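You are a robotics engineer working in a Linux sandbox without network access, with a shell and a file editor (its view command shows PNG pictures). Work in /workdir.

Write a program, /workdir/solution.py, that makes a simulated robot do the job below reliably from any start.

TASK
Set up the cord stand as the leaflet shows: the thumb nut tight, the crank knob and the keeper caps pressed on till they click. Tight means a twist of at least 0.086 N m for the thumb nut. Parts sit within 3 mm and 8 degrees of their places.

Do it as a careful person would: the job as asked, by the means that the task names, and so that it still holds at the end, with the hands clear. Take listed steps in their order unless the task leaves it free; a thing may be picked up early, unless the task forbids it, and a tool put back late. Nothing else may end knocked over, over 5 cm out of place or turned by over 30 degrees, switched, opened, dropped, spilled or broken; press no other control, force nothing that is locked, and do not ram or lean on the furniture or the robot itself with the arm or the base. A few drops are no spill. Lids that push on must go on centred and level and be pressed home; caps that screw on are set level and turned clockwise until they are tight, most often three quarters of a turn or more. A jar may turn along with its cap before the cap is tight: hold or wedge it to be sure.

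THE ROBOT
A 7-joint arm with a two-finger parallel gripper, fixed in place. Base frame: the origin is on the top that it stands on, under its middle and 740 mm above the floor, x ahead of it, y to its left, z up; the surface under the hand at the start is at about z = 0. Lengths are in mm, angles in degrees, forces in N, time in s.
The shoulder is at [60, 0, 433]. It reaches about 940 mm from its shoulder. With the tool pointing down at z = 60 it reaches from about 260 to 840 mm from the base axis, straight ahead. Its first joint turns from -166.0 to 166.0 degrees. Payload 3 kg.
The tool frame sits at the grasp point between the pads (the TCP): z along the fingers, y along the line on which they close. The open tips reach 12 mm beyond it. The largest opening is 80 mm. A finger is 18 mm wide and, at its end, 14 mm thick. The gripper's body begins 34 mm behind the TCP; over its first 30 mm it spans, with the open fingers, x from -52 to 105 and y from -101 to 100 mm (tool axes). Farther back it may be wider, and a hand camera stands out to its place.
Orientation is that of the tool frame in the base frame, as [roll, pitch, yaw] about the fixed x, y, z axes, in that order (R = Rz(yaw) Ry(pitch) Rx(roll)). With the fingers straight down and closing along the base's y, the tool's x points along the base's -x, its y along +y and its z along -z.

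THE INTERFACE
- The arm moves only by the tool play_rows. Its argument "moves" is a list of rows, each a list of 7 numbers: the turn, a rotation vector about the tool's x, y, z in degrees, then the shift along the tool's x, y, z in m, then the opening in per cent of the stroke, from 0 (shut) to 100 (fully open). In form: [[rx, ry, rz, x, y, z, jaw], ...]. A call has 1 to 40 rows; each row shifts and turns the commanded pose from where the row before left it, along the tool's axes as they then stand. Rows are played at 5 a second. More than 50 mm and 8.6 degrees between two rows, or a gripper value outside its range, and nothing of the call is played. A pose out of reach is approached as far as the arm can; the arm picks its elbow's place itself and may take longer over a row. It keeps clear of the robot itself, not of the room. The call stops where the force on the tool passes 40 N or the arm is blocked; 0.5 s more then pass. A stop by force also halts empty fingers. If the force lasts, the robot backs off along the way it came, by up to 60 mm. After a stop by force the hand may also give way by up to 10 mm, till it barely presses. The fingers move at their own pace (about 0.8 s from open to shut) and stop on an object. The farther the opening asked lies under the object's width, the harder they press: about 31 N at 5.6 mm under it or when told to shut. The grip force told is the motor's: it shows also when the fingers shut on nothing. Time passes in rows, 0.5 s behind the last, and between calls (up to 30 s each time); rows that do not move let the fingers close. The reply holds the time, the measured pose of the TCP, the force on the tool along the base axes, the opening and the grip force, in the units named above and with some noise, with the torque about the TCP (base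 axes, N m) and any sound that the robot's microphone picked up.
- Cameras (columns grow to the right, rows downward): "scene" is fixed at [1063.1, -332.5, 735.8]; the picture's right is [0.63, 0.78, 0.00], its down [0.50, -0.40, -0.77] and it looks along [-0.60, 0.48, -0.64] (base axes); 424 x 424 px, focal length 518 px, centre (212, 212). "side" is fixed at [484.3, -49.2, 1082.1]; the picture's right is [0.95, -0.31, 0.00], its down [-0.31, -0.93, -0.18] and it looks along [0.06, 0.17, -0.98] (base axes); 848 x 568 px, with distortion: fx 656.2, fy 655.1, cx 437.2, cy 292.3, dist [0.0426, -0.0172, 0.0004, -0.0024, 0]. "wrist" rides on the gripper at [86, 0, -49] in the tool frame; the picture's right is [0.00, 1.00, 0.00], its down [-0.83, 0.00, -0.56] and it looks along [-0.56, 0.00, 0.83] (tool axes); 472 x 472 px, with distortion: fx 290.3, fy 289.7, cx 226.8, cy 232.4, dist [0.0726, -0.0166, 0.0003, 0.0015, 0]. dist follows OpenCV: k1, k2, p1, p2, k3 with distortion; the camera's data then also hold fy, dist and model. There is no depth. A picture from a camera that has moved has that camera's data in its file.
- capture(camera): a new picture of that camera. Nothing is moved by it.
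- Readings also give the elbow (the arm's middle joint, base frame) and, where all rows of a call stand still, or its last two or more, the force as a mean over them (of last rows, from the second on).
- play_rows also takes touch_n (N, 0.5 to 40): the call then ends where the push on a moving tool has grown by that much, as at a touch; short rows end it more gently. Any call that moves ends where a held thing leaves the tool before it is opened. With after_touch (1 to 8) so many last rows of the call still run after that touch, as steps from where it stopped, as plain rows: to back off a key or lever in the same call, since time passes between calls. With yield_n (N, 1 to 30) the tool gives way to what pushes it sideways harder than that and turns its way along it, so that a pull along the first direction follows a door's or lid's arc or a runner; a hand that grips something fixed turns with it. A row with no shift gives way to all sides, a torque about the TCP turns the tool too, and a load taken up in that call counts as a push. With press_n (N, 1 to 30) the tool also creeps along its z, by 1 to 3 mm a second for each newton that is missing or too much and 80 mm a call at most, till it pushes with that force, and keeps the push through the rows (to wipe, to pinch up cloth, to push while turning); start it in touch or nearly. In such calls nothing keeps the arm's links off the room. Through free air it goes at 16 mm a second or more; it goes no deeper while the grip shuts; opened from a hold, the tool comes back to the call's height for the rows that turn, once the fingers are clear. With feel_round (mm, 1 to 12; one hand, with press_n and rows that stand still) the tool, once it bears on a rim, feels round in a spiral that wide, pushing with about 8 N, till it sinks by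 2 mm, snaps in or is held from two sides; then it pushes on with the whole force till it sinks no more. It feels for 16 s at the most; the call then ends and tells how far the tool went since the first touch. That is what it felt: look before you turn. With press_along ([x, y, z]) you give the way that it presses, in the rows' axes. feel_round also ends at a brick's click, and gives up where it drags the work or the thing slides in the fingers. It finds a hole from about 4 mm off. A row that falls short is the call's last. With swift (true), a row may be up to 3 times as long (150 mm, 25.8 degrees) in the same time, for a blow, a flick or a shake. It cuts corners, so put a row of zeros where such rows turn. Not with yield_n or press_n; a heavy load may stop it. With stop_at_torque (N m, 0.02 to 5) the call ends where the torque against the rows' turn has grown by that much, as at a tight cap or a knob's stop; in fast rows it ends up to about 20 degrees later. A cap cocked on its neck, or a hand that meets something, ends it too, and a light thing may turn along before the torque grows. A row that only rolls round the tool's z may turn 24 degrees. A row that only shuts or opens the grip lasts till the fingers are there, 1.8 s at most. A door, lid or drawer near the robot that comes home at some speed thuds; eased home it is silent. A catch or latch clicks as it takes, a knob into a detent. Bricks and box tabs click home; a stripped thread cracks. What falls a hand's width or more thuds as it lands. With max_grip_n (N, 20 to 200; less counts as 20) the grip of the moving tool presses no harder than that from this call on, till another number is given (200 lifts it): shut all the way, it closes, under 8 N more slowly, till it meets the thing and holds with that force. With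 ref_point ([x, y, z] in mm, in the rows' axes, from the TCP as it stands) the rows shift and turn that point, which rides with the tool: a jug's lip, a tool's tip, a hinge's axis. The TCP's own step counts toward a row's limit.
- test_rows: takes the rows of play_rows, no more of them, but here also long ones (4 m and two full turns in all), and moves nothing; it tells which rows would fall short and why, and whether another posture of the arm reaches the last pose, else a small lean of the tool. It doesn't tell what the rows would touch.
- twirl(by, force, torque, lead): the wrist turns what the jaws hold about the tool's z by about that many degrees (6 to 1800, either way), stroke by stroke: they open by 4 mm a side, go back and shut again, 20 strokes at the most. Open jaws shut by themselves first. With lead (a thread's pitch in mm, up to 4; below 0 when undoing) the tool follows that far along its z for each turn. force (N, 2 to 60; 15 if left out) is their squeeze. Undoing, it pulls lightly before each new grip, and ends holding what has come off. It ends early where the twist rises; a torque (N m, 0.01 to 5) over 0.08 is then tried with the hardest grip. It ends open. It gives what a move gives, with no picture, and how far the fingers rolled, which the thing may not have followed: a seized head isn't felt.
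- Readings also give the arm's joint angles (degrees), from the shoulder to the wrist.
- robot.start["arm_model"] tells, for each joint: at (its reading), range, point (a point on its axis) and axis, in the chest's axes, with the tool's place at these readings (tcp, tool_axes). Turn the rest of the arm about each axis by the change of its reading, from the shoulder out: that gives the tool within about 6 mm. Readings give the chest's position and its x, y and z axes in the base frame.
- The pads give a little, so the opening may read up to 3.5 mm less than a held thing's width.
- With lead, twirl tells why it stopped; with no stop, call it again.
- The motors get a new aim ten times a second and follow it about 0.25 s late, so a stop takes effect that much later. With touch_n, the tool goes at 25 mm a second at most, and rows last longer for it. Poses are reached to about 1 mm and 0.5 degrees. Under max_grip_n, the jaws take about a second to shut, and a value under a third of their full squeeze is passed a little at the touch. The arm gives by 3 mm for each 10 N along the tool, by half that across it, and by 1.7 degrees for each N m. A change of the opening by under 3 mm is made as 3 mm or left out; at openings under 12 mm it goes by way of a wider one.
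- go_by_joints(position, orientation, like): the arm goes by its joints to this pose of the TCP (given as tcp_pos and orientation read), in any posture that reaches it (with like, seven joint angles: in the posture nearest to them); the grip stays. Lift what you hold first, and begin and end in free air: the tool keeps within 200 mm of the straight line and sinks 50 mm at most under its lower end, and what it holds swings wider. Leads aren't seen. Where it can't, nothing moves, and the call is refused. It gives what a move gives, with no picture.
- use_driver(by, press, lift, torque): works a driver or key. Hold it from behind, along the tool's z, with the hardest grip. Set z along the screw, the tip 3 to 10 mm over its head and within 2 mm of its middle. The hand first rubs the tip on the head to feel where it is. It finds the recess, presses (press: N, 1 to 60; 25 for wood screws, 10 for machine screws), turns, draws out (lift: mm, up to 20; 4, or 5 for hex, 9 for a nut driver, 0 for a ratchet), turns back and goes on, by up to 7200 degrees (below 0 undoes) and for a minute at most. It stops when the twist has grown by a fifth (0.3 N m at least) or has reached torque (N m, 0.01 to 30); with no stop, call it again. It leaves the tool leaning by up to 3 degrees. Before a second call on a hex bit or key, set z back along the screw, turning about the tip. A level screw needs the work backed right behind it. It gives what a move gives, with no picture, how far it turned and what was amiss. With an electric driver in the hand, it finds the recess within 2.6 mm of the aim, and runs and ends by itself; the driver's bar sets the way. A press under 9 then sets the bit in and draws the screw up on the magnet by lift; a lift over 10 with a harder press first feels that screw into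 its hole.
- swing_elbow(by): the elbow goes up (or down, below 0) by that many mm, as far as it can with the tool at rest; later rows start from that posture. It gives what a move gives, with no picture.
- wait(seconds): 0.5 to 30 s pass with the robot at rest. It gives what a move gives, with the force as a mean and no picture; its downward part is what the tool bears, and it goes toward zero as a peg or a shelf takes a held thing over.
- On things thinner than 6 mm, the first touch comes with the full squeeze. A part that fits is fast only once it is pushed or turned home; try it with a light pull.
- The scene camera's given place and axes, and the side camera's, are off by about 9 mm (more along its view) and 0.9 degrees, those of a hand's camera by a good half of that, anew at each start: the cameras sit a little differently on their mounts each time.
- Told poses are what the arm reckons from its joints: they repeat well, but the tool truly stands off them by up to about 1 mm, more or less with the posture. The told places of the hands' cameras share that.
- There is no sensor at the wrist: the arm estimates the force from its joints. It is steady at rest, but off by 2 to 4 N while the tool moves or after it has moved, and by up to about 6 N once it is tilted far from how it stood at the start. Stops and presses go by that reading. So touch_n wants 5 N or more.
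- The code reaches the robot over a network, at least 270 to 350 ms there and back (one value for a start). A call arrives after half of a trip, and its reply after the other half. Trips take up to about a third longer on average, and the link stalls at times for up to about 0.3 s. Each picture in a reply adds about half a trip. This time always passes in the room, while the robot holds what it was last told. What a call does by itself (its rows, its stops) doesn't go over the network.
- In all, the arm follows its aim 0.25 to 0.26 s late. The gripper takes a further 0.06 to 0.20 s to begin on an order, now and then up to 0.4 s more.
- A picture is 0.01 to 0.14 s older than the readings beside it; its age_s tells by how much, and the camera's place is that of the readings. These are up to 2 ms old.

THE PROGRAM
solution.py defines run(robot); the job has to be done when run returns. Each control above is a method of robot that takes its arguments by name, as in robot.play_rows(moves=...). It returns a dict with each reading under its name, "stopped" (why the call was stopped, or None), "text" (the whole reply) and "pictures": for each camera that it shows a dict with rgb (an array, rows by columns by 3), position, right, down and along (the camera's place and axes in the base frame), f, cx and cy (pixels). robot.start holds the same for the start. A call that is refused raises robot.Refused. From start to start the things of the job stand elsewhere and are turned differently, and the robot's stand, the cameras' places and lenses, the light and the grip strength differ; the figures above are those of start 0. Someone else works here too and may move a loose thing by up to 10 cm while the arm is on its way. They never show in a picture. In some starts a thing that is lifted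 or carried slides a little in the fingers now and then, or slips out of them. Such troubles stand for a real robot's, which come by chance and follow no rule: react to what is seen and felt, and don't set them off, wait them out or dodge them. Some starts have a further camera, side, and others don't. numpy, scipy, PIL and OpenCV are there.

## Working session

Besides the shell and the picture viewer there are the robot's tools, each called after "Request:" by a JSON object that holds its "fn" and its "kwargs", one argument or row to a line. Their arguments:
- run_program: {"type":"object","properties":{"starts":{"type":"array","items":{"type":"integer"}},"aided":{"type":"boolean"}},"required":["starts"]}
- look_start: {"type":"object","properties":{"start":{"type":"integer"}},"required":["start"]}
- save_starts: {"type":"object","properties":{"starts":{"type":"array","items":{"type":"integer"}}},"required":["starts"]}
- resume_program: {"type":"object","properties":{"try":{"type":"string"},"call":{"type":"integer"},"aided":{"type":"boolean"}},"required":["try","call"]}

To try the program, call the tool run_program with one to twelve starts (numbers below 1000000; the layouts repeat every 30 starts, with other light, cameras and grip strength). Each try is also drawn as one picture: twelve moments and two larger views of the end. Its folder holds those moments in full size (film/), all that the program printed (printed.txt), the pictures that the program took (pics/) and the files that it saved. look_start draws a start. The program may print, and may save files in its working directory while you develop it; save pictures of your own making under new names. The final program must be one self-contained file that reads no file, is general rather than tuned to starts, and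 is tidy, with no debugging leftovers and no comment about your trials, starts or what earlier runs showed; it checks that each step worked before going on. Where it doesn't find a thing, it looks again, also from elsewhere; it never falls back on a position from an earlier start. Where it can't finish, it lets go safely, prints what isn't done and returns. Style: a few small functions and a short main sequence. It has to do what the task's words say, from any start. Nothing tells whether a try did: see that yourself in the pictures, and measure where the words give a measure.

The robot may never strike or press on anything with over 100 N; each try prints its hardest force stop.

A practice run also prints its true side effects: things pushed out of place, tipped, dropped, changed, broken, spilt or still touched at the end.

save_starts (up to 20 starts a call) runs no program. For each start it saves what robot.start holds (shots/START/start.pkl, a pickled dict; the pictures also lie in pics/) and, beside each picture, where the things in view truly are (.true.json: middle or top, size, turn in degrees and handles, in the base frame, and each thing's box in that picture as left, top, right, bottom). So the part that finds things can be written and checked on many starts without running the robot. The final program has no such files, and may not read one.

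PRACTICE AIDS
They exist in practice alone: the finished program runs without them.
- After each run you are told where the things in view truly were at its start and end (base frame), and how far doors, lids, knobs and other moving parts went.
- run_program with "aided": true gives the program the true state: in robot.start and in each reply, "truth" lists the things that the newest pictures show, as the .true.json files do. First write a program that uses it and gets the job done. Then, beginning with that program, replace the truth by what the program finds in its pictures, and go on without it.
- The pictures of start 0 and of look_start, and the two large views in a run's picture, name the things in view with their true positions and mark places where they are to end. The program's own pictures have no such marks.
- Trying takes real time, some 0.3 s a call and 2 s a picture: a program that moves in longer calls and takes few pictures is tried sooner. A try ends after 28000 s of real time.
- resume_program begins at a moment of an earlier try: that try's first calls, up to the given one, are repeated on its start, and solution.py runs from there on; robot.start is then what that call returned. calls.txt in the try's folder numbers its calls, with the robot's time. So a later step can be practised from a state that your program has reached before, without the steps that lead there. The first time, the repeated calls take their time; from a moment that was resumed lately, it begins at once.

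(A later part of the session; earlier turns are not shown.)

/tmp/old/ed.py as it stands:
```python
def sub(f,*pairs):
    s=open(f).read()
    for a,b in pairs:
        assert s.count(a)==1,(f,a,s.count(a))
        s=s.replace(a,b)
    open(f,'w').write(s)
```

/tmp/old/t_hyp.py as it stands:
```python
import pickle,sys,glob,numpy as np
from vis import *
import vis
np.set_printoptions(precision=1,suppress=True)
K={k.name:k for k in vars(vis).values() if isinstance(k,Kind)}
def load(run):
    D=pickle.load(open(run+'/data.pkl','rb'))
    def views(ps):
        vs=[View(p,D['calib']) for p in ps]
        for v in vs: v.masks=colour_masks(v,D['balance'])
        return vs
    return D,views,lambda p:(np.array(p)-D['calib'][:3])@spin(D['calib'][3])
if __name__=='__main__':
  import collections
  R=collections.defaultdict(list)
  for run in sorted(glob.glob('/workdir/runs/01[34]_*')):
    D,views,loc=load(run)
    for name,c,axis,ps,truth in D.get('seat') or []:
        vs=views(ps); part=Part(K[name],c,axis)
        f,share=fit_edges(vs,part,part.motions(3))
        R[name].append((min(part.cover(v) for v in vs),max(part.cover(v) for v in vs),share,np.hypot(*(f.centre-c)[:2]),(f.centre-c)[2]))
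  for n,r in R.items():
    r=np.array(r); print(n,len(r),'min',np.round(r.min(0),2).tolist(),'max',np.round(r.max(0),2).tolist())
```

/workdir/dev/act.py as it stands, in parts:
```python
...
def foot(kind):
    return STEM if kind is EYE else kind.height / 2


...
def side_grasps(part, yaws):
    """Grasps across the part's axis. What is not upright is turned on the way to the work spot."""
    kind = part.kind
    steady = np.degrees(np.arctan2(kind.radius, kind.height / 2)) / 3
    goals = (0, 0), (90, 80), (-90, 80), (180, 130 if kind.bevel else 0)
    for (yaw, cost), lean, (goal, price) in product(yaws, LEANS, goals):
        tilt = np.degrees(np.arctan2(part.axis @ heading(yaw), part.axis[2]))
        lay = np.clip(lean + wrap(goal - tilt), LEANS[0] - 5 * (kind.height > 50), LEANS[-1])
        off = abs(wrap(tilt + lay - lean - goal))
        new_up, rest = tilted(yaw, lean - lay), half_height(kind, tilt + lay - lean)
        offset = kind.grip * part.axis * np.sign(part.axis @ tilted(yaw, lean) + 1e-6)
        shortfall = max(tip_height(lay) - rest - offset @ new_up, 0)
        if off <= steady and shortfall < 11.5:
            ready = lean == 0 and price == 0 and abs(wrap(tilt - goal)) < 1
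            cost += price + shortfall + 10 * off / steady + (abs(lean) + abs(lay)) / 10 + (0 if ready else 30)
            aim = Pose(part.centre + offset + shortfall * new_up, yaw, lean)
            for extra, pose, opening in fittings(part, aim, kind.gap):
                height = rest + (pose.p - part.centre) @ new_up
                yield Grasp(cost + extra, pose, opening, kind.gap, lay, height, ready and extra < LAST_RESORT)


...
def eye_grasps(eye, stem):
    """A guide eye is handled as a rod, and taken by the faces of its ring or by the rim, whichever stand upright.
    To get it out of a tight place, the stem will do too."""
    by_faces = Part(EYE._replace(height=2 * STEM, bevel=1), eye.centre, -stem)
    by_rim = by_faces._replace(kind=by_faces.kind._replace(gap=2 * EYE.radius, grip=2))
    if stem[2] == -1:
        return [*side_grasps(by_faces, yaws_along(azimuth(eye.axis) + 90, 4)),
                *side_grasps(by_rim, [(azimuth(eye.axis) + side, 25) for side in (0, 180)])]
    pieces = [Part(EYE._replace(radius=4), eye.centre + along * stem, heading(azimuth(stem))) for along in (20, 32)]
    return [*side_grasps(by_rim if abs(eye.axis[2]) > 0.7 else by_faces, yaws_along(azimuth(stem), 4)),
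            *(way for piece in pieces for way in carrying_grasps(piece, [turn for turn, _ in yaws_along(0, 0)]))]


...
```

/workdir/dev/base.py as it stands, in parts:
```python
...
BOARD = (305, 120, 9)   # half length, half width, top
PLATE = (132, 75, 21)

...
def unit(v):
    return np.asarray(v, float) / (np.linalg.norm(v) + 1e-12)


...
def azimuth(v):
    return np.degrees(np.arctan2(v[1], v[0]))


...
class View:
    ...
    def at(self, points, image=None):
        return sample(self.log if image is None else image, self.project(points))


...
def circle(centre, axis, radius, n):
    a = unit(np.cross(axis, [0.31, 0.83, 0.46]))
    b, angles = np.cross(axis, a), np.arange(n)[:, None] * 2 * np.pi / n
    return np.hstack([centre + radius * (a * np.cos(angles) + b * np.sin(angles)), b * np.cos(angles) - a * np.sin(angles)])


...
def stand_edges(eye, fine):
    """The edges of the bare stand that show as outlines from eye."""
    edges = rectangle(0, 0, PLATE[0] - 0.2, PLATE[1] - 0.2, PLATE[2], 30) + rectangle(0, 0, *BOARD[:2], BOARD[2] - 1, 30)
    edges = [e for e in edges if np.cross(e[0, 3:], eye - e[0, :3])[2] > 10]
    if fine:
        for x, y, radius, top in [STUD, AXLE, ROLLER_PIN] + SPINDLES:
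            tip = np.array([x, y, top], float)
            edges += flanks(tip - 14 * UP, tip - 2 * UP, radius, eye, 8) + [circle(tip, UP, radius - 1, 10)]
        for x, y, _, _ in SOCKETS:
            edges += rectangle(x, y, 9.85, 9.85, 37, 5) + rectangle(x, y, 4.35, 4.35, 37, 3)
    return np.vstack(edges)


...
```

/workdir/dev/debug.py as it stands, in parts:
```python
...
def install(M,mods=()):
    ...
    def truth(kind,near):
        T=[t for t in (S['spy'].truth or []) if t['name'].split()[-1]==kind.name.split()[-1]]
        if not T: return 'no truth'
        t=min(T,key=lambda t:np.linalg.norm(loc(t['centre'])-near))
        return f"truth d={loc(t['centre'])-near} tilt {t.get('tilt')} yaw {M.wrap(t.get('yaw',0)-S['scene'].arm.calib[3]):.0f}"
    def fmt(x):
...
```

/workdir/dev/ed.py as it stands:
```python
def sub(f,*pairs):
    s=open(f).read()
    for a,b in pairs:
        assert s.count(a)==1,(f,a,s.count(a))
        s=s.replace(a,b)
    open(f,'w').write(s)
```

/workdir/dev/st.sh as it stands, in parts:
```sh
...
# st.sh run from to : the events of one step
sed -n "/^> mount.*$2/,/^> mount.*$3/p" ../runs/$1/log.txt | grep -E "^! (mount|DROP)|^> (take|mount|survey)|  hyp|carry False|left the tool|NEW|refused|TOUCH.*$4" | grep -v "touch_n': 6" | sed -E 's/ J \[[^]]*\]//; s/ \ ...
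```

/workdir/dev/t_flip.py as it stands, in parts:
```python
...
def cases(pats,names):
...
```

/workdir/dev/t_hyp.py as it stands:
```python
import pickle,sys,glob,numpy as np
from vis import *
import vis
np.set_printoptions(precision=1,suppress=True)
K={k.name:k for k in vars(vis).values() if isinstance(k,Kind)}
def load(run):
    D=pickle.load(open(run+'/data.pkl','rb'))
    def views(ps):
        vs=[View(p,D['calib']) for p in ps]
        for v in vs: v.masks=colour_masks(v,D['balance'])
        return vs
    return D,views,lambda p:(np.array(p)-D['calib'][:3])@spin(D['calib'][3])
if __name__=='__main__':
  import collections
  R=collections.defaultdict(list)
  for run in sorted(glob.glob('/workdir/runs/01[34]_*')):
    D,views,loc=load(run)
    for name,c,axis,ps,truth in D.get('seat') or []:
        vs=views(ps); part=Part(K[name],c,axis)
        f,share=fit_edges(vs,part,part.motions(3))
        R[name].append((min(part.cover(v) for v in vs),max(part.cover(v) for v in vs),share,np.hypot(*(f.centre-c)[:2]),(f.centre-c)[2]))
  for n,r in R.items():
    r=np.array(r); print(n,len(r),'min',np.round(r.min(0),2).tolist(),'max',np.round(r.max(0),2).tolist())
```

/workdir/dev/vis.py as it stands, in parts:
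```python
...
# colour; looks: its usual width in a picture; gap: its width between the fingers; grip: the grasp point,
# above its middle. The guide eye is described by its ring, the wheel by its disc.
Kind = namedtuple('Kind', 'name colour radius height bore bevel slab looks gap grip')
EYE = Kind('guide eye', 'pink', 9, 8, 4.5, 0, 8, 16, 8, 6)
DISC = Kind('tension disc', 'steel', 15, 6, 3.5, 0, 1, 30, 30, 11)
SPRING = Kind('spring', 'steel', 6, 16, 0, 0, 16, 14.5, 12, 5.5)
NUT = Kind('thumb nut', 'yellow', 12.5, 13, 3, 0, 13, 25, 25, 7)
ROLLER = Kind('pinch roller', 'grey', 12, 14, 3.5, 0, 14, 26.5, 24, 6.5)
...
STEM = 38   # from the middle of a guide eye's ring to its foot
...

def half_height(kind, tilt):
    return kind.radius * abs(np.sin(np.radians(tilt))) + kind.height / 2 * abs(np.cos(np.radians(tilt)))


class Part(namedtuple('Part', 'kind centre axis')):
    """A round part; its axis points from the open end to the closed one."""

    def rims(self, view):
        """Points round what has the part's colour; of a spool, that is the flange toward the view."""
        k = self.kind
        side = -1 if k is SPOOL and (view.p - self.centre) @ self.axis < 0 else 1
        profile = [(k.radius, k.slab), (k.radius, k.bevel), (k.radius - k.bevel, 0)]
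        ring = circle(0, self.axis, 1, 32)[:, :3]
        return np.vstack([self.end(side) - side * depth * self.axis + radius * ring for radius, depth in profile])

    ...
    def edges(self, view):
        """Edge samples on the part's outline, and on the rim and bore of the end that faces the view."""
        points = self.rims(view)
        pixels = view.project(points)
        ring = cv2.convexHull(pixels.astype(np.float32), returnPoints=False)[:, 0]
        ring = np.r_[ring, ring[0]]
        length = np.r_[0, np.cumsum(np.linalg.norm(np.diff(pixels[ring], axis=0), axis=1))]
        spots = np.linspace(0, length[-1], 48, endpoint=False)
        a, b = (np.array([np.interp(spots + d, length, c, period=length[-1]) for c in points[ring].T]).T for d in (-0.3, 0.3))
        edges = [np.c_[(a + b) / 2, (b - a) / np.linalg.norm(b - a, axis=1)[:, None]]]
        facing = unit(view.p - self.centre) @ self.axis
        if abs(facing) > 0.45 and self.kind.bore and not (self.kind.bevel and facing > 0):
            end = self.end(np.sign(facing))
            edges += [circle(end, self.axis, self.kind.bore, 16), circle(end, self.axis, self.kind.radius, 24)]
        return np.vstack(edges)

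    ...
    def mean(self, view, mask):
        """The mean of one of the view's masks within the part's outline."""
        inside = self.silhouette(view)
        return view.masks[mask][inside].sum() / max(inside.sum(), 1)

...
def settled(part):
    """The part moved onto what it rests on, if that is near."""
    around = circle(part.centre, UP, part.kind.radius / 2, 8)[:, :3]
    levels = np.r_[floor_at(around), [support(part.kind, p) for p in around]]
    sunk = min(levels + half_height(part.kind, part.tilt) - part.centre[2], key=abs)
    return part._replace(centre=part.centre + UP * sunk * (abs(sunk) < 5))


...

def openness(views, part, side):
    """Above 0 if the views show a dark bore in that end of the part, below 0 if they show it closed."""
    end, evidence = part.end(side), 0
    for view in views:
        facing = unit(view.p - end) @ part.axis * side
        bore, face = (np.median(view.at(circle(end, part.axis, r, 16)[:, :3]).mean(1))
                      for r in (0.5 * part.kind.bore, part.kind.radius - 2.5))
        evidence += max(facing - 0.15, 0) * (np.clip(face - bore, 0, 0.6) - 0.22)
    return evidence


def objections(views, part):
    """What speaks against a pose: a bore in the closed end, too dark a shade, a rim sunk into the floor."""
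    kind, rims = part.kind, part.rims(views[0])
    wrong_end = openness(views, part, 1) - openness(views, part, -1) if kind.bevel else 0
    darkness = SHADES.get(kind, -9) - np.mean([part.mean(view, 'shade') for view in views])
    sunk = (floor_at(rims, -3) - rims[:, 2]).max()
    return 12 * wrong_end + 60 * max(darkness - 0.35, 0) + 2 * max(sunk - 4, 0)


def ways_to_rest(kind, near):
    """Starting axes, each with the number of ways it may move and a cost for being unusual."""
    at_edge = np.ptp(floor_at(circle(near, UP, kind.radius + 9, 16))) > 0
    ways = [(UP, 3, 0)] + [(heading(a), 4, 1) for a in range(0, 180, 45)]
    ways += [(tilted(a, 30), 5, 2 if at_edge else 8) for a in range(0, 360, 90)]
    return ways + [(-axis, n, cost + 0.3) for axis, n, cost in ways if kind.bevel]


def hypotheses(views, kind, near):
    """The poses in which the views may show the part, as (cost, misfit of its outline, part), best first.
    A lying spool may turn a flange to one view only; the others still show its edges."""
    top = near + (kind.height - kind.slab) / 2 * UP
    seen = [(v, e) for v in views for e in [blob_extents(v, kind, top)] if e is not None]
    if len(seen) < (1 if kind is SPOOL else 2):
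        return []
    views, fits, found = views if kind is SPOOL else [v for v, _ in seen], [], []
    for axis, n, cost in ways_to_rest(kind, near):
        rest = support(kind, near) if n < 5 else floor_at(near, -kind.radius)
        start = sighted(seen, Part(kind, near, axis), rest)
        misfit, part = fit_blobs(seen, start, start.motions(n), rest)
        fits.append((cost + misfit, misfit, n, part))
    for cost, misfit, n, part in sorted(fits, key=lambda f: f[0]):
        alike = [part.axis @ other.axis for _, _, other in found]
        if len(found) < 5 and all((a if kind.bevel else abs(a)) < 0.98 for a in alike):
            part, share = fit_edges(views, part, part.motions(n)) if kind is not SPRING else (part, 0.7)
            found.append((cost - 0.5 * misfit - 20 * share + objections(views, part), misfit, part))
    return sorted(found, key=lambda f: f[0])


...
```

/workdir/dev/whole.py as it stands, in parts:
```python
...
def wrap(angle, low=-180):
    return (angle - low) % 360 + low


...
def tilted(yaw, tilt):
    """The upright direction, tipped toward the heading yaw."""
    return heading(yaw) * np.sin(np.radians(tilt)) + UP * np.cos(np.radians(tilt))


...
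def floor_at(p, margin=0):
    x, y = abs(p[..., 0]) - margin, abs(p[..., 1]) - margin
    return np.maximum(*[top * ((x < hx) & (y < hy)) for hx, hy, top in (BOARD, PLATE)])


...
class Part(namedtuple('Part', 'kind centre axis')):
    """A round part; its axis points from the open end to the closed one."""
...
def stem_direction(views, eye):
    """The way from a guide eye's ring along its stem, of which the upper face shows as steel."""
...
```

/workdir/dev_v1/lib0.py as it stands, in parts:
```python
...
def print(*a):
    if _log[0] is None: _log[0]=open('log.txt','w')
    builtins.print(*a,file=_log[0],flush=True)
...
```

View /tmp/a.png

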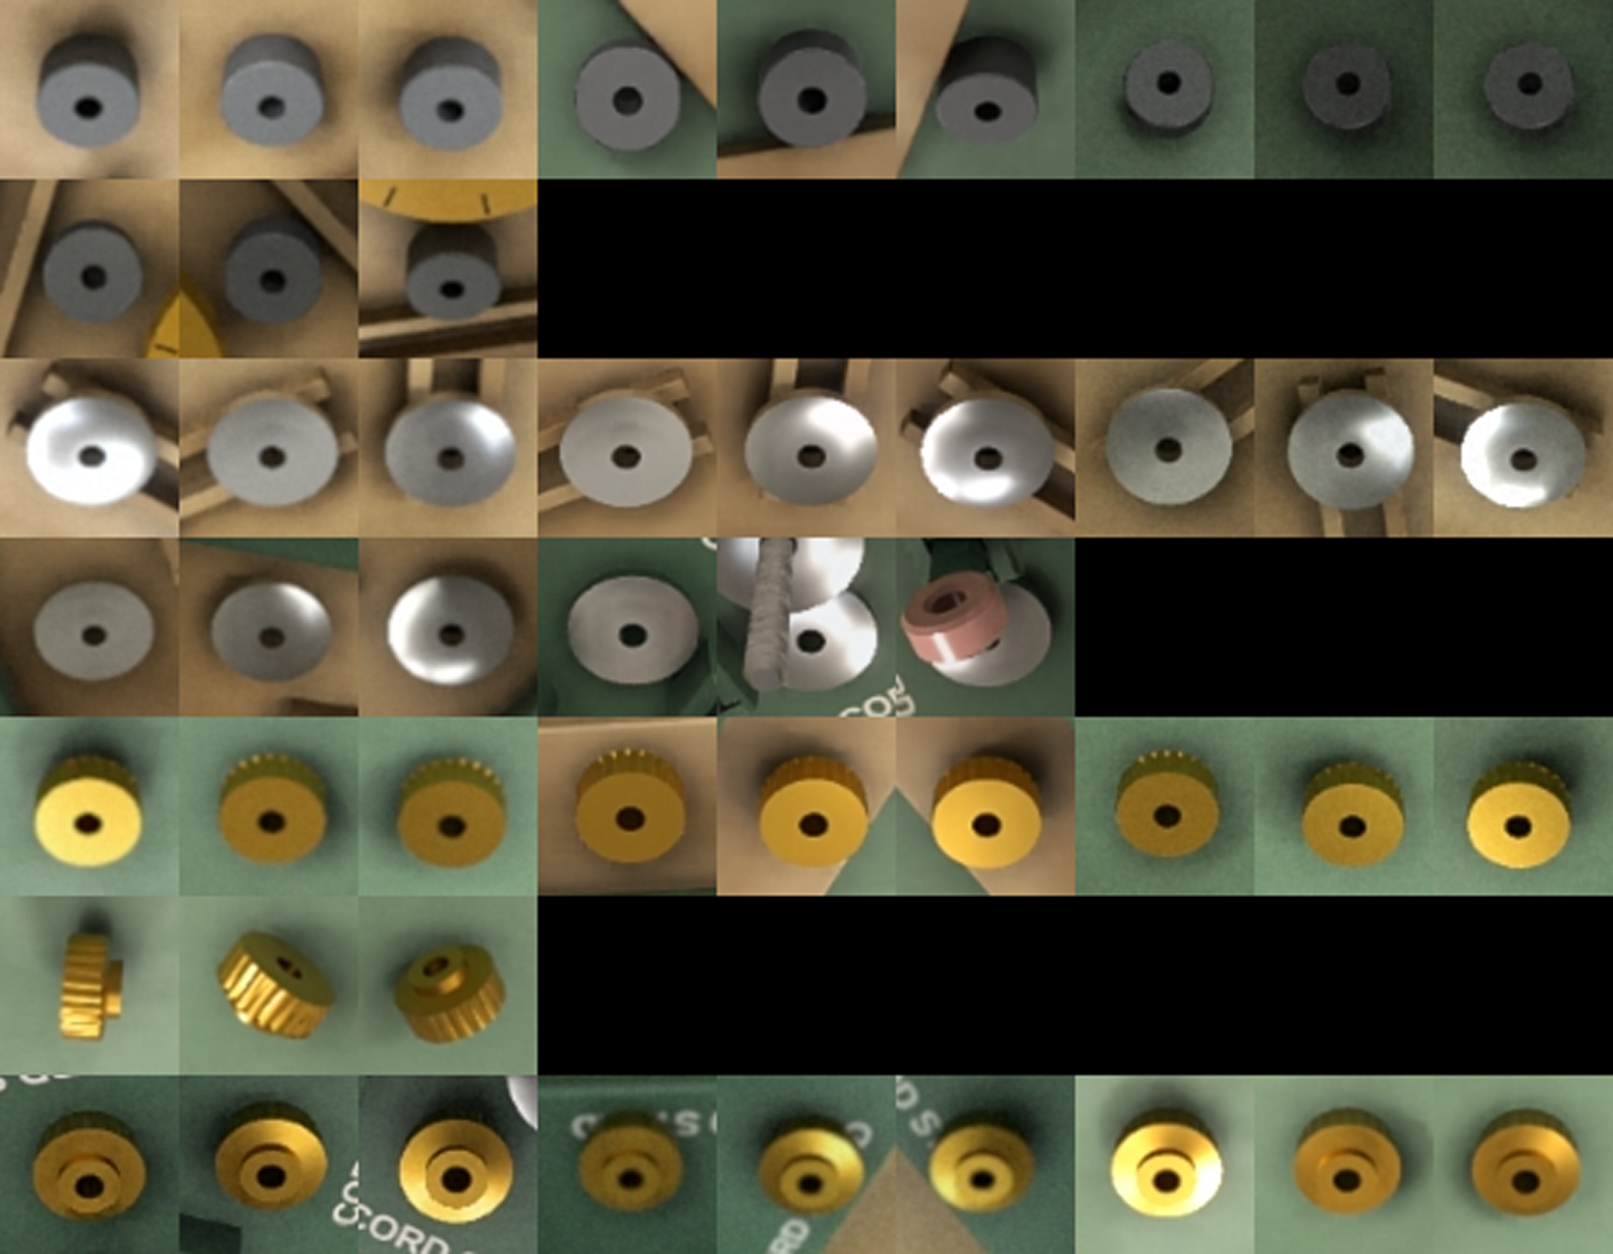

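```bash
cd /workdir/dev; cp vis.py bak/vis_046.py; python3 - <<'E'
from ed import sub
sub('base.py',("PLATE = (132, 75, 21)","PLATE = (132, 75, 23)"),("PLATE[1] - 0.2, PLATE[2], 30)","PLATE[1] - 0.2, PLATE[2] - 2, 30)"))
sub('vis.py',('''# above its middle. The guide eye is described by its ring, the wheel by its disc.
Kind = namedtuple('Kind', 'name colour radius height bore bevel slab looks gap grip')
''','''# above its middle; hub: the radius of a narrower foot. The guide eye is described by its ring, the wheel by its disc.
Kind = namedtuple('Kind', 'name colour radius height bore bevel slab looks gap grip hub', defaults=[0])
'''),
("12.5, 13, 3, 0, 13, 25, 25, 7)","12.5, 13, 3, 0, 9, 25, 25, 7, hub=6)"),
('''def half_height(''','''def sided(kind):
    """Whether it matters which end is up."""
    return bool(kind.bevel or kind.hub)


def half_height('''),
('''its axis points from the open end to the closed one."""''','''its axis points from its foot to its top."""'''),
('''(k.radius - k.bevel, 0)]
''','''(k.radius - k.bevel, 0)] + [(k.hub, k.height)] * (k.hub > 0)
'''),
('''            end = self.end(np.sign(facing))
            edges += [circle(end, self.axis, self.kind.bore, 16), circle(end, self.axis, self.kind.radius, 24)]
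''','''            end, radius = self.end(np.sign(facing)), facing < 0 and self.kind.hub or self.kind.radius
            edges += [circle(end, self.axis, self.kind.bore, 16), circle(end, self.axis, radius, 24)]
'''),
('''def openness(views, part, side):
    """Above 0 if the views show a dark bore in that end of the part, below 0 if they show it closed."""
    end, evidence = part.end(side), 0
    for view in views:
        facing = unit(view.p - end) @ part.axis * side
        bore, face = (np.median(view.at(circle(end, part.axis, r, 16)[:, :3]).mean(1))
                      for r in (0.5 * part.kind.bore, part.kind.radius - 2.5))
        evidence += max(facing - 0.15, 0) * (np.clip(face - bore, 0, 0.6) - 0.22)
    return evidence
''','''def like_a_foot(views, part, side):
    """Above 0 if that end looks like the part's foot, which has a dark bore or a hub; below 0 if it is plain."""
    kind, end, evidence = part.kind, part.end(side), 0
    for view in views:
        def ring(radius):
            return view.at(circle(end, part.axis, radius, 16)[:, :3]).mean(1)
        if kind.hub:
            contrast = 3 * np.std([ring(kind.hub + d) for d in (0, 1.5, 3)])
        else:
            contrast = np.median(ring(kind.radius - 2.5)) - np.median(ring(kind.bore / 2))
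        evidence += max(unit(view.p - end) @ part.axis * side - 0.15, 0) * (np.clip(contrast, 0, 0.6) - 0.22)
    return evidence
'''),
('''a bore in the closed end, too''','''a top that looks like a foot, too'''),
("openness(views, part, 1) - openness(views, part, -1) if kind.bevel else 0","like_a_foot(views, part, 1) - like_a_foot(views, part, -1) if sided(kind) else 0"),
("for axis, n, cost in ways if kind.bevel]","for axis, n, cost in ways if sided(kind)]"),
("(a if kind.bevel else abs(a))","(a if sided(kind) else abs(a))"))
sub('act.py',("(180, 130 if kind.bevel else 0)","(180, 130 * sided(kind))"),("height=2 * STEM, bevel=1)","height=2 * STEM, hub=4)"))
E
cat > t_nut.py <<'E'
from t_flip import *
for run,i,name,near,ps,t,c,views in cases(sys.argv[1:],['nut']):
    V=views(ps); H=hypotheses(V,NUT,near)
    if not H: print(run[-12:],i,'none'); continue
    p=H[0][2]; rival=[h for h in H if h[2].axis@p.axis<0]
    print(run[-12:],i,f"true {t['tilt']} got {p.tilt:.0f} az{azimuth(p.axis):.0f} c{H[0][0]:.1f} m{H[0][1]:.1f} rival {rival[0][0]-H[0][0] if rival else 99:.1f} foot {like_a_foot(V,p,1):.2f} {like_a_foot(V,p,-1):.2f}",c-p.centre,c-settled(p).centre,flush=True)
E
(timeout 500 python3 t_nut.py 035 038 > /tmp/n1.txt &); timeout 500 python3 t_nut.py 044 045 046; cat /tmp/n1.txt
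```

```text
/044_start61 9 true 0 got 0 az0 c-19.1 m1.4 rival 9.3 foot -0.27 0.00 [0.6 0.3 0.8] [0.6 0.3 0.5]
/044_start66 12 true 0 got 0 az0 c-13.8 m2.8 rival 7.9 foot -0.18 0.00 [-0.   0.7  1.4] [-0.   0.7  0.5]
/044_start67 9 true 44 got 42 az-89 c-10.9 m6.7 rival 1.9 foot -0.15 0.00 [-0.2  1.3 -0. ] [-0.2  1.3 -3.2]
/044_start67 10 true 0 got 0 az0 c-15.9 m2.9 rival 7.8 foot -0.14 0.00 [-0.3  2.1  1. ] [-0.3  2.1  0.5]
/044_start70 6 true 0 got 0 az0 c-16.4 m3.5 rival 8.4 foot -0.12 0.00 [-0.7 -0.2  1. ] [-0.7 -0.2  0.5]
/044_start82 10 true 0 got 0 az0 c-14.7 m3.7 rival 7.1 foot -0.17 0.00 [-1.   0.6  1.3] [-1.   0.6  0.5]
/044_start82 11 true 0 got 0 az0 c-12.8 m5.5 rival 8.2 foot -0.23 0.00 [-0.8  1.8  1.4] [-0.8  1.8  0.5]
/045_start62 24 true 0 got 0 az0 c-16.6 m4.0 rival 9.8 foot -0.24 0.00 [-1.5  0.5  0.6] [-1.5  0.5  0.5]
/045_start62 25 true 0 got 0 az0 c-16.1 m5.2 rival 7.1 foot -0.18 0.00 [-1.   0.5  0.8] [-1.   0.5  0.5]
/045_start62 26 true 0 got 0 az0 c-16.3 m5.0 rival 7.7 foot -0.19 0.00 [-1.2  0.3  0.8] [-1.2  0.3  0.5]
/045_start63 11 true 0 got 0 az0 c-16.5 m2.0 rival 8.0 foot -0.12 0.00 [-1.1 -0.8  1. ] [-1.1 -0.8  0.5]
/045_start63 13 true 180 got 180 az0 c-18.6 m5.0 rival 18.3 foot 0.00 0.78 [-1.  -0.6  0.2] [-1.  -0.6  0.5]
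/045_start63 14 true 180 got 180 az0 c-18.7 m4.5 rival 18.7 foot 0.00 0.79 [-1.1 -0.5 -0.2] [-1.1 -0.5  0.5]
/045_start63 15 true 180 got 180 az0 c-18.1 m5.2 rival 18.0 foot 0.00 0.79 [-1.1 -0.5 -0.1] [-1.1 -0.5  0.5]
/045_start63 16 true 180 got 180 az0 c-19.1 m4.3 rival 17.7 foot 0.00 0.79 [-1.2 -0.6  0.2] [-1.2 -0.6  0.5]
/045_start63 17 true 180 got 180 az0 c-19.1 m4.3 rival 18.2 foot 0.00 0.79 [-1.1 -0.7  0.4] [-1.1 -0.7  0.5]
/045_start63 18 true 180 got 180 az0 c-18.6 m4.8 rival 17.9 foot 0.00 0.79 [-1.1 -0.6  0.3] [-1.1 -0.6  0.5]
/045_start63 19 true 180 got 180 az0 c-18.5 m4.4 rival 18.7 foot 0.00 0.79 [-1.1 -0.8 -0. ] [-1.1 -0.8  0.5]
/045_start63 20 true 180 got 180 az0 c-16.8 m6.6 rival 18.5 foot 0.00 0.79 [-1.2 -0.9  0.1] [-1.2 -0.9  0.5]
/045_start68 53 true 0 got 0 az0 c-16.2 m2.0 rival 7.9 foot -0.16 0.00 [1.4 0.3 1. ] [1.4 0.3 0.5]
/045_start69 9 true 0 got 0 az0 c-16.6 m2.3 rival 7.8 foot -0.11 0.00 [-0.4 -0.2  1.8] [-0.4 -0.2  0.5]
/045_start73 16 true 0 got 0 az0 c-16.2 m3.4 rival 9.3 foot -0.22 0.00 [-0.6 -0.   1.1] [-0.6 -0.   0.5]
/045_start75 10 true 0 got 0 az0 c-17.6 m1.6 rival 8.3 foot -0.23 0.00 [-0.7  0.2  1. ] [-0.7  0.2  0.5]
/045_start79 11 true 0 got 0 az0 c-19.6 m1.4 rival 10.6 foot -0.26 0.00 [ 0.1 -0.9  0.8] [ 0.1 -0.9  0.5]
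046_start100 15 true 0 got 0 az0 c-16.6 m2.1 rival 6.6 foot -0.13 0.00 [-1.3 -1.1  0.9] [-1.3 -1.1  0.5]
046_start102 8 true 0 got 0 az0 c-15.2 m4.1 rival 8.8 foot -0.18 0.00 [-0.3  0.6  1.1] [-0.3  0.6  0.5]
046_start102 10 true 180 got 180 az0 c-16.8 m5.1 rival 15.3 foot 0.00 0.61 [0.8 0.7 0.7] [0.8 0.7 0.5]
046_start105 10 true 0 got 0 az0 c-17.8 m2.8 rival 9.3 foot -0.26 0.00 [-0.2 -0.6  0.7] [-0.2 -0.6  0.5]
046_start107 9 true 47 got 50 az-91 c-11.6 m7.4 rival 2.8 foot -0.12 0.00 [-0.2 -0.1 -0.1] [-0.2 -0.1 -2.8]
046_start107 10 true 90 got 90 az-164 c-13.7 m4.6 rival 5.3 foot -0.01 0.15 [-0.4 -0.7  0.2] [-0.4 -0.7 -0.5]
046_start107 11 true 175 got 180 az0 c-17.8 m5.8 rival 15.8 foot 0.00 0.63 [0.2 0.3 0.3] [0.2 0.3 0.5]
046_start112 6 true 0 got 0 az0 c-14.5 m2.8 rival 8.0 foot -0.20 0.00 [ 0.5 -0.6  0.7] [ 0.5 -0.6  0.5]
/046_start92 11 true 0 got 0 az0 c-14.6 m3.4 rival 5.9 foot -0.16 0.00 [0.  0.9 1. ] [0.  0.9 0.5]
/046_start92 12 true 0 got 0 az0 c-17.1 m2.5 rival 7.3 foot -0.15 0.00 [-0.   1.3  1.2] [-0.   1.3  0.5]
/046_start92 13 true 0 got 0 az0 c-15.0 m4.6 rival 7.9 foot -0.24 0.00 [-0.   0.9  1.1] [-0.   0.9  0.5]
/046_start97 12 true 44 got 40 az-89 c-8.3 m9.3 rival 2.9 foot -0.13 0.00 [-0.3 -0.   0.6] [-0.3 -0.  -3. ]
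/046_start97 13 true 0 got 0 az0 c-15.2 m3.0 rival 6.5 foot -0.14 0.00 [-0.2  0.6  0.9] [-0.2  0.6  0.5]
/035_start10 7 true 0 got 0 az0 c-16.7 m2.3 rival 7.6 foot -0.12 0.00 [1.5 1.3 1.2] [1.5 1.3 0.5]
/035_start11 11 true 0 got 0 az0 c-16.6 m2.4 rival 7.7 foot -0.17 0.00 [-0.1  0.7  2.2] [-0.1  0.7  1.8]
/035_start12 5 true 0 got 0 az0 c-15.3 m1.9 rival 8.8 foot -0.19 0.00 [-1.   0.1  0.8] [-1.   0.1  0.5]
/035_start17 5 true 47 got 49 az-90 c-10.7 m7.2 rival 2.9 foot -0.09 0.00 [ 0.1 -0.8 -0. ] [ 0.1 -0.8 -2.7]
/035_start17 6 true 0 got 0 az0 c-17.4 m2.2 rival 9.5 foot -0.27 0.00 [ 0.7 -0.9  1.1] [ 0.7 -0.9  0.5]
/038_start14 5 true 0 got 0 az0 c-13.3 m2.8 rival 7.3 foot -0.15 0.00 [-1.6  0.9  1.1] [-1.6  0.9  0.5]
/038_start19 6 true 0 got 0 az0 c-17.9 m2.2 rival 9.3 foot -0.22 0.00 [ 0.9 -0.1  1. ] [ 0.9 -0.1  0.5]
/038_start20 6 true 0 got 0 az0 c-14.4 m3.3 rival 7.3 foot -0.12 0.00 [0.4 0.9 1.3] [0.4 0.9 0.5]
/038_start21 5 true 18 got 20 az-74 c-11.2 m6.1 rival 2.9 foot -0.06 0.00 [-1.1 -0.6  0.1] [-1.1 -0.6 -2.5]
/038_start21 6 true 0 got 0 az0 c-16.9 m3.0 rival 8.7 foot -0.17 0.00 [-1.  -1.5  1. ] [-1.  -1.5  0.5]
/038_start24 5 true 0 got 0 az0 c-18.0 m2.5 rival 7.8 foot -0.18 0.00 [0.9 1.3 0.9] [0.9 1.3 0.5]
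/038_start27 6 true 0 got 0 az0 c-18.8 m2.4 rival 10.0 foot -0.27 0.00 [-0.6  1.   0.8] [-0.6  1.   0.5]
/038_start28 7 true 0 got 0 az0 c-18.1 m2.0 rival 9.1 foot -0.17 0.00 [-0.1  0.2  1. ] [-0.1  0.2  0.5]
/038_start29 5 true 21 got 23 az-92 c-13.5 m4.7 rival 2.0 foot -0.15 0.00 [ 0.3 -1.4 -0. ] [ 0.3 -1.4 -2.9]
/038_start29 6 true 0 got 0 az0 c-16.9 m2.0 rival 6.5 foot -0.16 0.00 [ 0.3 -0.7  1.1] [ 0.3 -0.7  0.5]
```

```bash
cd /workdir/dev; python3 - <<'E'
from ed import sub
sub('vis.py',("contrast = 3 * np.std","contrast = 2 * np.std"))
E
grep -E "^! (mount|DROP)|^> (take|mount|survey|set_down)|  hyp|  stem|carry False|NEW|refused|passed its limit|nogo" ../runs/046_start101/log.txt | sed -E 's/ J \[[^]]*\]//; s/ \| c[^@]*@/ @/; s/ +/ /g; s/ \[call ([0-9]+)\]/ #\1/; s/ truth d=/ e/; s/\(the readings.*//; s/.stops so far[^,]*,[^,]*,//' | cut -c1-190 | head -90
```

```text
> survey #25
> mount guide eye 23 #85
 hyp c-6.6 m6.3 t90 @[-259.9 -14.5 46.9] t90 az87 e[ 0.5 -0.2 -13.9] tilt 0 yaw 90
 stem [-0.0, -0.0, -1.0] az-180 e[ 0.5 -0.2 -14. ] tilt 0 yaw 90
> take G(c0 P([-259.9 -14.5 53. ] y177 l0) w8/26 lay0 h44 True) d701 rel16 #106
! DROP guide eye P([-186.1 9. 129.7] y148 l-0) row 2/14
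 carry False P([-40. 30. 92.] y90 l0) d520 rel-58 [26.0, 42.0, -4.0, 105.0, 6.0, 33.0, 5.0] the held thing left the tool
 NEW eye [-212.7 3.6 33. ] 0 #118
! mount TROUBLE the part has slipped
> mount guide eye 23 #120
 hyp c2.8 m14.8 t87 @[-190.3 -15.2 46. ] t87 az-89 e[ 0.9 1.1 -13. ] tilt 0 yaw 90
 stem [0.46, -0.55, -0.69] az-50 e[ 0.9 1.1 -14.2] tilt 0 yaw 90
> take G(c35 P([-193. -11.9 51.4] y130 l10) w8/26 lay-36 h44 False) d639 rel-29 #141
> set_down guide eye #145
 carry False P([-150. -230. 64.] y-111 l-36) d553 rel70 [22.0, 48.0, 2.0, 96.0, 4.0, 45.0, 24.0] None
 NEW spool [-300.8 174.1 26. ] 90 #159
 NEW eye [-234.6 15.6 40. ] 84 #159
 NEW disc [164.9 -47.9 27. ] 12 #159
 NEW spool [-83. 146.9 25. ] 90 #159
 NEW eye [-150.1 -229.2 7. ] 82 #159
 NEW disc [221.4 -49.4 27. ] 12 #159
 NEW wheel [171.3 -9. 48. ] 169 #159
 NEW roller [ 268. -118.8 17. ] 12 #159
 hyp c-7.1 m5.0 t90 @[-144.6 -216.4 8.3] t90 az-25 e[ -5.5 -12.8 -1.3] tilt 82 yaw 158
 stem [-0.37, -0.91, -0.17] az-112 e[ -5.5 -12.8 -2. ] tilt 82 yaw 158
> take G(c206 P([-142.4 -210.9 27.9] y-112 l-35) w8/26 lay45 h47 False) d546 rel71 #174
> set_down guide eye #178
 NEW eye [ -74.3 -163.5 7. ] 82 #190
 hyp c-5.8 m6.4 t90 @[ -68.6 -150.9 8.6] t90 az-28 e[ -5.7 -12.7 -1.6] tilt 82 yaw 156
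 stem [-0.4, -0.9, -0.14] az-114 e[ -5.7 -12.7 -2. ] tilt 82 yaw 156
> take G(c115 P([ -66.5 -146. 14.2] y-114 l5) w8/26 lay-3 h13 False) d479 rel78 #205
> set_down guide eye #209
 #214 play_rows 1 t=340 [460.2, 382.4, 13.2] F [-0.5, 1.0, 0.3] gap 13.0 0.1 [ 'stopped in row 1: the force on the tool passed its limit at 40 N 
 NEW eye [ -77.9 -169.9 7. ] 82 #221
 hyp c-6.8 m4.8 t90 @[ -72.1 -157.6 8.8] t90 az-21 e[ -5.7 -12.3 -1.8] tilt 82 yaw 156
 stem [-0.43, -0.88, -0.21] az-116 e[ -5.7 -12.3 -2. ] tilt 82 yaw 156
> take G(c178 P([ -69.8 -153.6 16.2] y79 l5) w8/26 lay17 h15 False) d481 rel-90 #236
> set_down guide eye #240
 NEW eye [-150.1 -251.8 7. ] 82 #252
 hyp c-6.6 m6.0 t90 @[-150.3 -238.7 8. ] t90 az-3 e[ 0.2 -13.1 -1. ] tilt 82 yaw 179
 stem [-0.03, -0.98, -0.21] az-92 e[ 0.2 -13.1 -2. ] tilt 82 yaw 179
> take G(c286 P([-151.6 -275. 13.5] y-92 l0) w8/26 lay0 h15 False) d555 rel85 #267
> set_down guide eye #271
! mount TROUBLE the part does not stay upright
> mount guide eye 23 #278
 NEW eye [ -80.7 -179.8 7. ] 82 #283
 hyp c-8.1 m6.5 t90 @[ -75. -167.2 9. ] t90 az-25 e[ -5.7 -12.6 -2. ] tilt 82 yaw 155
 stem [-0.43, -0.89, -0.17] az-116 e[ -5.7 -12.6 -2. ] tilt 82 yaw 155
 #298 play_rows 8 t=518 [463.9, 255.1, 63.4] F [-1.1, 2.3, 2.8] gap 26.5 0.0 [ 'stopped in row 8: the force on the tool passed its limit at 40 N 
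 travel refused P([ -72.4 -161.8 16.5] y64 l40) d482 rel-106
> take G(c120 P([ -77.9 -173.2 15.4] y-116 l15) w8/26 lay5 h16 False) d486 rel72 #302
> set_down guide eye #306
 carry False P([-150. -230. 36.5] y-111 l5) d553 rel70 [50.0, 38.0, -11.0, 130.0, -21.0, 20.0, -48.0] stopped in row 7: the held thing left the tool; the commanded pose is now the measured o
 NEW eye [ -82.8 -184.7 7. ] 82 #320
 hyp c-4.7 m4.9 t90 @[ -76.6 -172.3 8.5] t90 az-24 e[ -6.2 -12.4 -1.5] tilt 82 yaw 154
 stem [-0.46, -0.86, -0.21] az-118 e[ -6.2 -12.4 -2. ] tilt 82 yaw 154
> take G(c50 P([ -73.9 -167.1 16.5] y62 l35) w8/26 lay-40 h46 False) d483 rel-109 #335
> set_down guide eye #339
 NEW eye [-158.6 -251.8 7. ] 82 #351
 hyp c-4.7 m7.7 t90 @[-163.7 -266.6 8.7] t90 az-21 e[ 5.2 14.9 -1.7] tilt 82 yaw -22
 stem [0.34, 0.93, -0.17] az70 e[ 5.2 14.9 -2. ] tilt 82 yaw -22
> take G(c135 P([-151.3 -232.3 13.5] y-110 l0) w8/26 lay0 h14 False) d554 rel71 #366
> set_down guide eye #370
 carry False P([-150. -200. 34.1] y-114 l0) d555 rel70 [42.0, 41.0, 1.0, 121.0, -2.0, 18.0, -70.0] stopped in row 9: the held thing left the tool; the commanded pose is now the measured one
 NEW eye [-143.7 -212.9 7. ] 82 #384
 hyp c-5.9 m7.1 t90 @[-147.6 -227.3 9.3] t90 az-14 e[ 3.9 14.4 -2.3] tilt 82 yaw -15
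 stem [0.24, 0.96, -0.17] az76 e[ 3.9 14.4 -2. ] tilt 82 yaw -15
> take G(c116 P([-148.8 -232.4 14.9] y76 l10) w8/26 lay0 h14 False) d552 rel-103 #399
> set_down guide eye #403
 NEW eye [ -97.8 -249. 7. ] 82 #415
 hyp c-7.3 m4.6 t90 @[ -92.7 -237.1 8.8] t90 az-22 e[ -5.1 -11.9 -1.8] tilt 82 yaw 159
 stem [-0.37, -0.91, -0.21] az-112 e[ -5.1 -11.9 -2. ] tilt 82 yaw 159
> take G(c205 P([ -90.5 -231.7 27.9] y-112 l-35) w8/26 lay43 h48 False) d494 rel69 #430
> set_down guide eye #434
! mount TROUBLE the part does not stay upright
> mount guide eye 23 #441
 NEW eye [-175.5 -216.4 24. ] 0 #447
 hyp c-8.0 m5.1 t90 @[-175.3 -217.6 38.2] t90 az-21 e[ -0.2 1.2 -14.2] tilt 0 yaw 158
 stem [-0.0, -0.0, -1.0] az-180 e[ -0.2 1.2 -14. ] tilt 0 yaw 158
> take G(c0 P([-175.3 -217.6 44. ] y-111 l0) w8/26 lay0 h44 True) d579 rel71 #462
 #468 play_rows 17 t=853 [566.5, 121.2, 112.7] F [-1.2, -1.1, -0.1] gap 7.8 40.4 [ 'stopped in row 17: the force on the tool passed its limit at 40 N 
 carry False P([-40. 30. 92.] y-90 l0) d520 rel122 [9.0, 32.0, 4.0, 130.0, -6.0, 19.0, -117.0] stopped in row 17: the force on the tool passed its limit at 40 N 
 #472 play_rows 5 t=858 [566.0, 120.9, 112.5] F [-0.8, -0.1, 4.5] gap 7.8 40.1 [ 'stopped in row 5: the force on the tool passed its limit at 40 N 
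 travel refused P([-40. 30. 67.] y-90 l0) d520 rel122
 #474 play_rows 28 t=867 [567.8, 121.3, 109.2] F [0.2, -0.2, 4.3] gap 7.8 39.9 [ 'stopped in row 28: the force on the tool passed its limit at 41 N 
 carry False P([-40. 30. 92.] y90 l0) d520 rel-58 [44.0, 37.0, -26.0, 128.0, 40.0, 24.0, 30.0] stopped in row 28: the force on the tool passed its limit at 41 N 
 #478 play_rows 5 t=873 [567.2, 122.1, 107.2] F [-2.2, 0.8, 6.0] gap 7.8 40.1 [ 'stopped in row 5: the force on the tool passed its limit at 40 N 
 travel refused P([-40. 30. 67.] y90 l0) d520 rel-58
 nogo 2 options guide eye@[-40. 30. 67.] t0 az0 near: ['4 thumb nut@[-41.4 100.5 15.5] t0 az0']
! mount TROUBLE the hand has no room or does not reach there
```

```bash
cd /workdir/dev; cat > t_stem.py <<'E'
from t_flip import *
import pickle,os
if not os.path.exists('/tmp/stem.pkl'):
    out=[]
    for run,i,name,near,ps,t,c,views in cases(['03[2-9]','04[2-6]'],['eye']):
        if t['tilt']<2 and np.random.rand()<0.8: continue
        V=views(ps); H=hypotheses(V,EYE,near)
        if H and H[0][0]<5 and H[0][1]<17:
            p=settled(H[0][2])
            if np.linalg.norm(c-p.centre)<20: out.append((run,i,p.centre,p.axis,c,t['tilt']))
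    pickle.dump(out,open('/tmp/stem.pkl','wb'))
def new(views,eye,w=0.15,lim=0.3):
    if eye.centre[2] > floor_at(eye.centre) + STEM - 3 and abs(eye.axis[2]) < 0.15:
        return -UP
    ways = np.array([tilted(yaw, tilt) for yaw in range(0, 360, 2) for tilt in range(30, 180, 2)])
    ways = ways[abs(ways @ eye.axis) < lim]
    points = eye.centre + EYE.height / 2 * UP + np.arange(14, STEM, 4)[:, None, None] * ways
    steel = [v.at(points, cv2.GaussianBlur(np.float32(v.masks['steel']), (0, 0), 4)).sum(0) for v in views]
    feet = eye.centre + STEM * ways
    aloft = np.minimum(abs(feet[:, 2] - floor_at(feet) - EYE.height / 2), 6)
    return ways[np.argmax(sum(steel) + np.min(steel, 0) - w * aloft)]
last=None
for run,i,pc,pa,c,tilt in pickle.load(open('/tmp/stem.pkl','rb')):
    if run!=last: D,views,loc=load(run); last=run
    V=views(D['hyp'][i][2]); p=Part(EYE,pc,pa); az=azimuth(c-pc)
    f=lambda s:f'({wrap(azimuth(s)-az)*(tilt>20):4.0f},{np.degrees(np.arccos(-s[2]))-tilt:4.0f})'
    r=[f(stem_direction(V,p))]+[f(new(V,p,w)) for w in (0,.3,1)]
    if tilt>2 or len(set(r))>1: print(run[-12:],i,pc,f't{p.tilt:.0f}',tilt,*r)
E
timeout 580 python3 t_stem.py
```

```text
/035_start11 3 [ -90.7 -203.4    4. ] t0 90 (   3,  -4) (   3,  -4) (   3,   0) (   3,   0)
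/044_start66 4 [-155.4  -11.9   18. ] t90 101 (   2,   1) (   2,   1) (   2,   1) (   0, -17)
/044_start66 5 [-116.8 -222.9    9. ] t90 82 (  -0,  -2) (  -0,  -2) (   2,   0) (   2,   0)
/044_start76 3 [-72.6   5.3  27. ] t0 90 (  -5,   0) (  -5,   0) (  -5,   0) (  -5,   0)
/044_start76 4 [-72.5   5.3  27. ] t0 90 (  -5,   0) (  -5,   0) (  -5,   0) (  -5,   0)
/044_start76 5 [-72.6   5.4  27. ] t0 90 (  -5,   0) (  -5,   0) (  -5,   0) (  -5,   0)
/044_start76 6 [-72.5   5.4  27. ] t0 90 (  -5,   0) (  -5,   0) (  -5,   0) (  -5,   0)
/044_start76 7 [-72.4   5.5  27. ] t0 90 (  -4,   0) (  -4,   0) (  -4,   0) (  -4,   0)
/044_start76 8 [-72.6   5.3  27. ] t0 90 (  -5,   0) (  -5,   0) (  -5,   0) (  -5,   0)
/044_start76 9 [-72.6   5.3  27. ] t0 90 (  -5,   0) (  -5,   0) (  -5,   0) (  -5,   0)
/044_start76 10 [-72.6   5.3  27. ] t0 90 (  -5,   0) (  -5,   0) (  -5,   0) (  -5,   0)
/044_start76 11 [-72.4   5.4  27. ] t0 90 (  -4,   0) (  -4,   0) (  -4,   0) (  -4,   0)
/044_start76 12 [-72.5   5.3  27. ] t0 90 (  -5,   0) (  -5,   0) (  -5,   0) (  -5,   0)
/045_start62 2 [-154.3  -87.8   13. ] t0 90 (  -1,  -4) (  -1,  -4) (  -3,   0) (  -3,   0)
/045_start62 3 [ -88.2 -197.5    4. ] t0 90 (  -5,  -4) (  -5,  -4) (  -5,   0) (  -5,   0)
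/045_start62 4 [  31.4 -227.4    4. ] t0 90 (  -3,  -4) (  -3,  -4) (  -3,   0) (  -3,   0)
/045_start62 5 [ -28.5 -227.4    4. ] t0 90 (  -3,  -4) (  -3,  -4) (  -3,   0) (  -3,   0)
/045_start68 2 [-145.8    1.5   13. ] t0 90 (  -1,  -2) (  -1,  -2) (  -1,   0) (  -1,   0)
/045_start68 3 [-139.9 -182.5    4. ] t0 90 (  -2,  -2) (  -2,  -2) (  -2,   0) (  -2,   0)
/045_start73 3 [-265.5   -2.6   47. ] t90 22 (-111, -22) (-111, -22) (-111, -22) (-111, -22)
/045_start73 4 [  20.  -262.2    9. ] t90 82 (  -4,  -2) (  -4,  -2) (  -6,   0) (  -6,   0)
/045_start73 5 [ 110.6 -235.7    9. ] t90 82 (  -5,  -2) (  -5,  -2) (  -5,   0) (  -5,   0)
/045_start73 6 [  22.2 -236.2    9. ] t90 82 (  -6,  -2) (  -6,  -2) (  -6,   0) (  -6,   0)
/045_start73 7 [ 111.  -235.7    9. ] t90 82 (  -4,  -2) (  -4,  -2) (  -4,   0) (  -4,   0)
/045_start73 8 [  20.9 -237.3    9. ] t90 82 (  -2,  -4) (  -2,  -4) (  -4,   0) (  -4,   0)
/045_start73 10 [ 130.  -165.3    9. ] t90 82 (   1,  -2) (   1,  -2) (   1,   0) (   1,   0)
046_start101 2 [-144.6 -216.4    9. ] t90 82 (   1,  -2) (   1,  -2) (   1,   0) (   1,   0)
046_start101 5 [-150.3 -238.7    9. ] t90 82 (  -3,  -4) (  -3,  -4) (  -3,   0) (  -3,   0)
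046_start101 6 [ -75.  -167.2    9. ] t90 82 (  -2,  -2) (  -2,  -2) (  -2,   0) (  -2,   0)
046_start101 7 [ -76.6 -172.3    9. ] t90 82 (  -1,  -4) (  -1,  -4) (  -1,   0) (  -1,   0)
046_start101 8 [-163.7 -266.6    9. ] t90 82 (  -1,  -2) (  -1,  -2) (  -1,   0) (  -1,   0)
046_start101 9 [-147.6 -227.3    9. ] t90 82 (   1,  -2) (   1,  -2) (   1,   0) (   1,   0)
046_start101 10 [ -92.7 -237.1    9. ] t90 82 (   1,  -4) (   1,  -4) (   1,   0) (   1,   0)
046_start101 14 [-248.6   21.5   13. ] t0 90 (  -7,   0) (  -7,   0) (  -7,   0) (  -7,   0)
046_start101 15 [-192.1 -260.5    4. ] t0 90 (  -0,  -2) (  -0,  -2) (  -0,   0) (  -0,   0)
046_start101 16 [-192.3 -261.4    4. ] t0 90 (   1,  -4) (   1,  -4) (  -1,   0) (  -1,   0)
/046_start92 3 [ -90.1 -202.8    4. ] t0 90 (  -0,  -4) (  -0,  -4) (   2,   0) (   2,   0)
```

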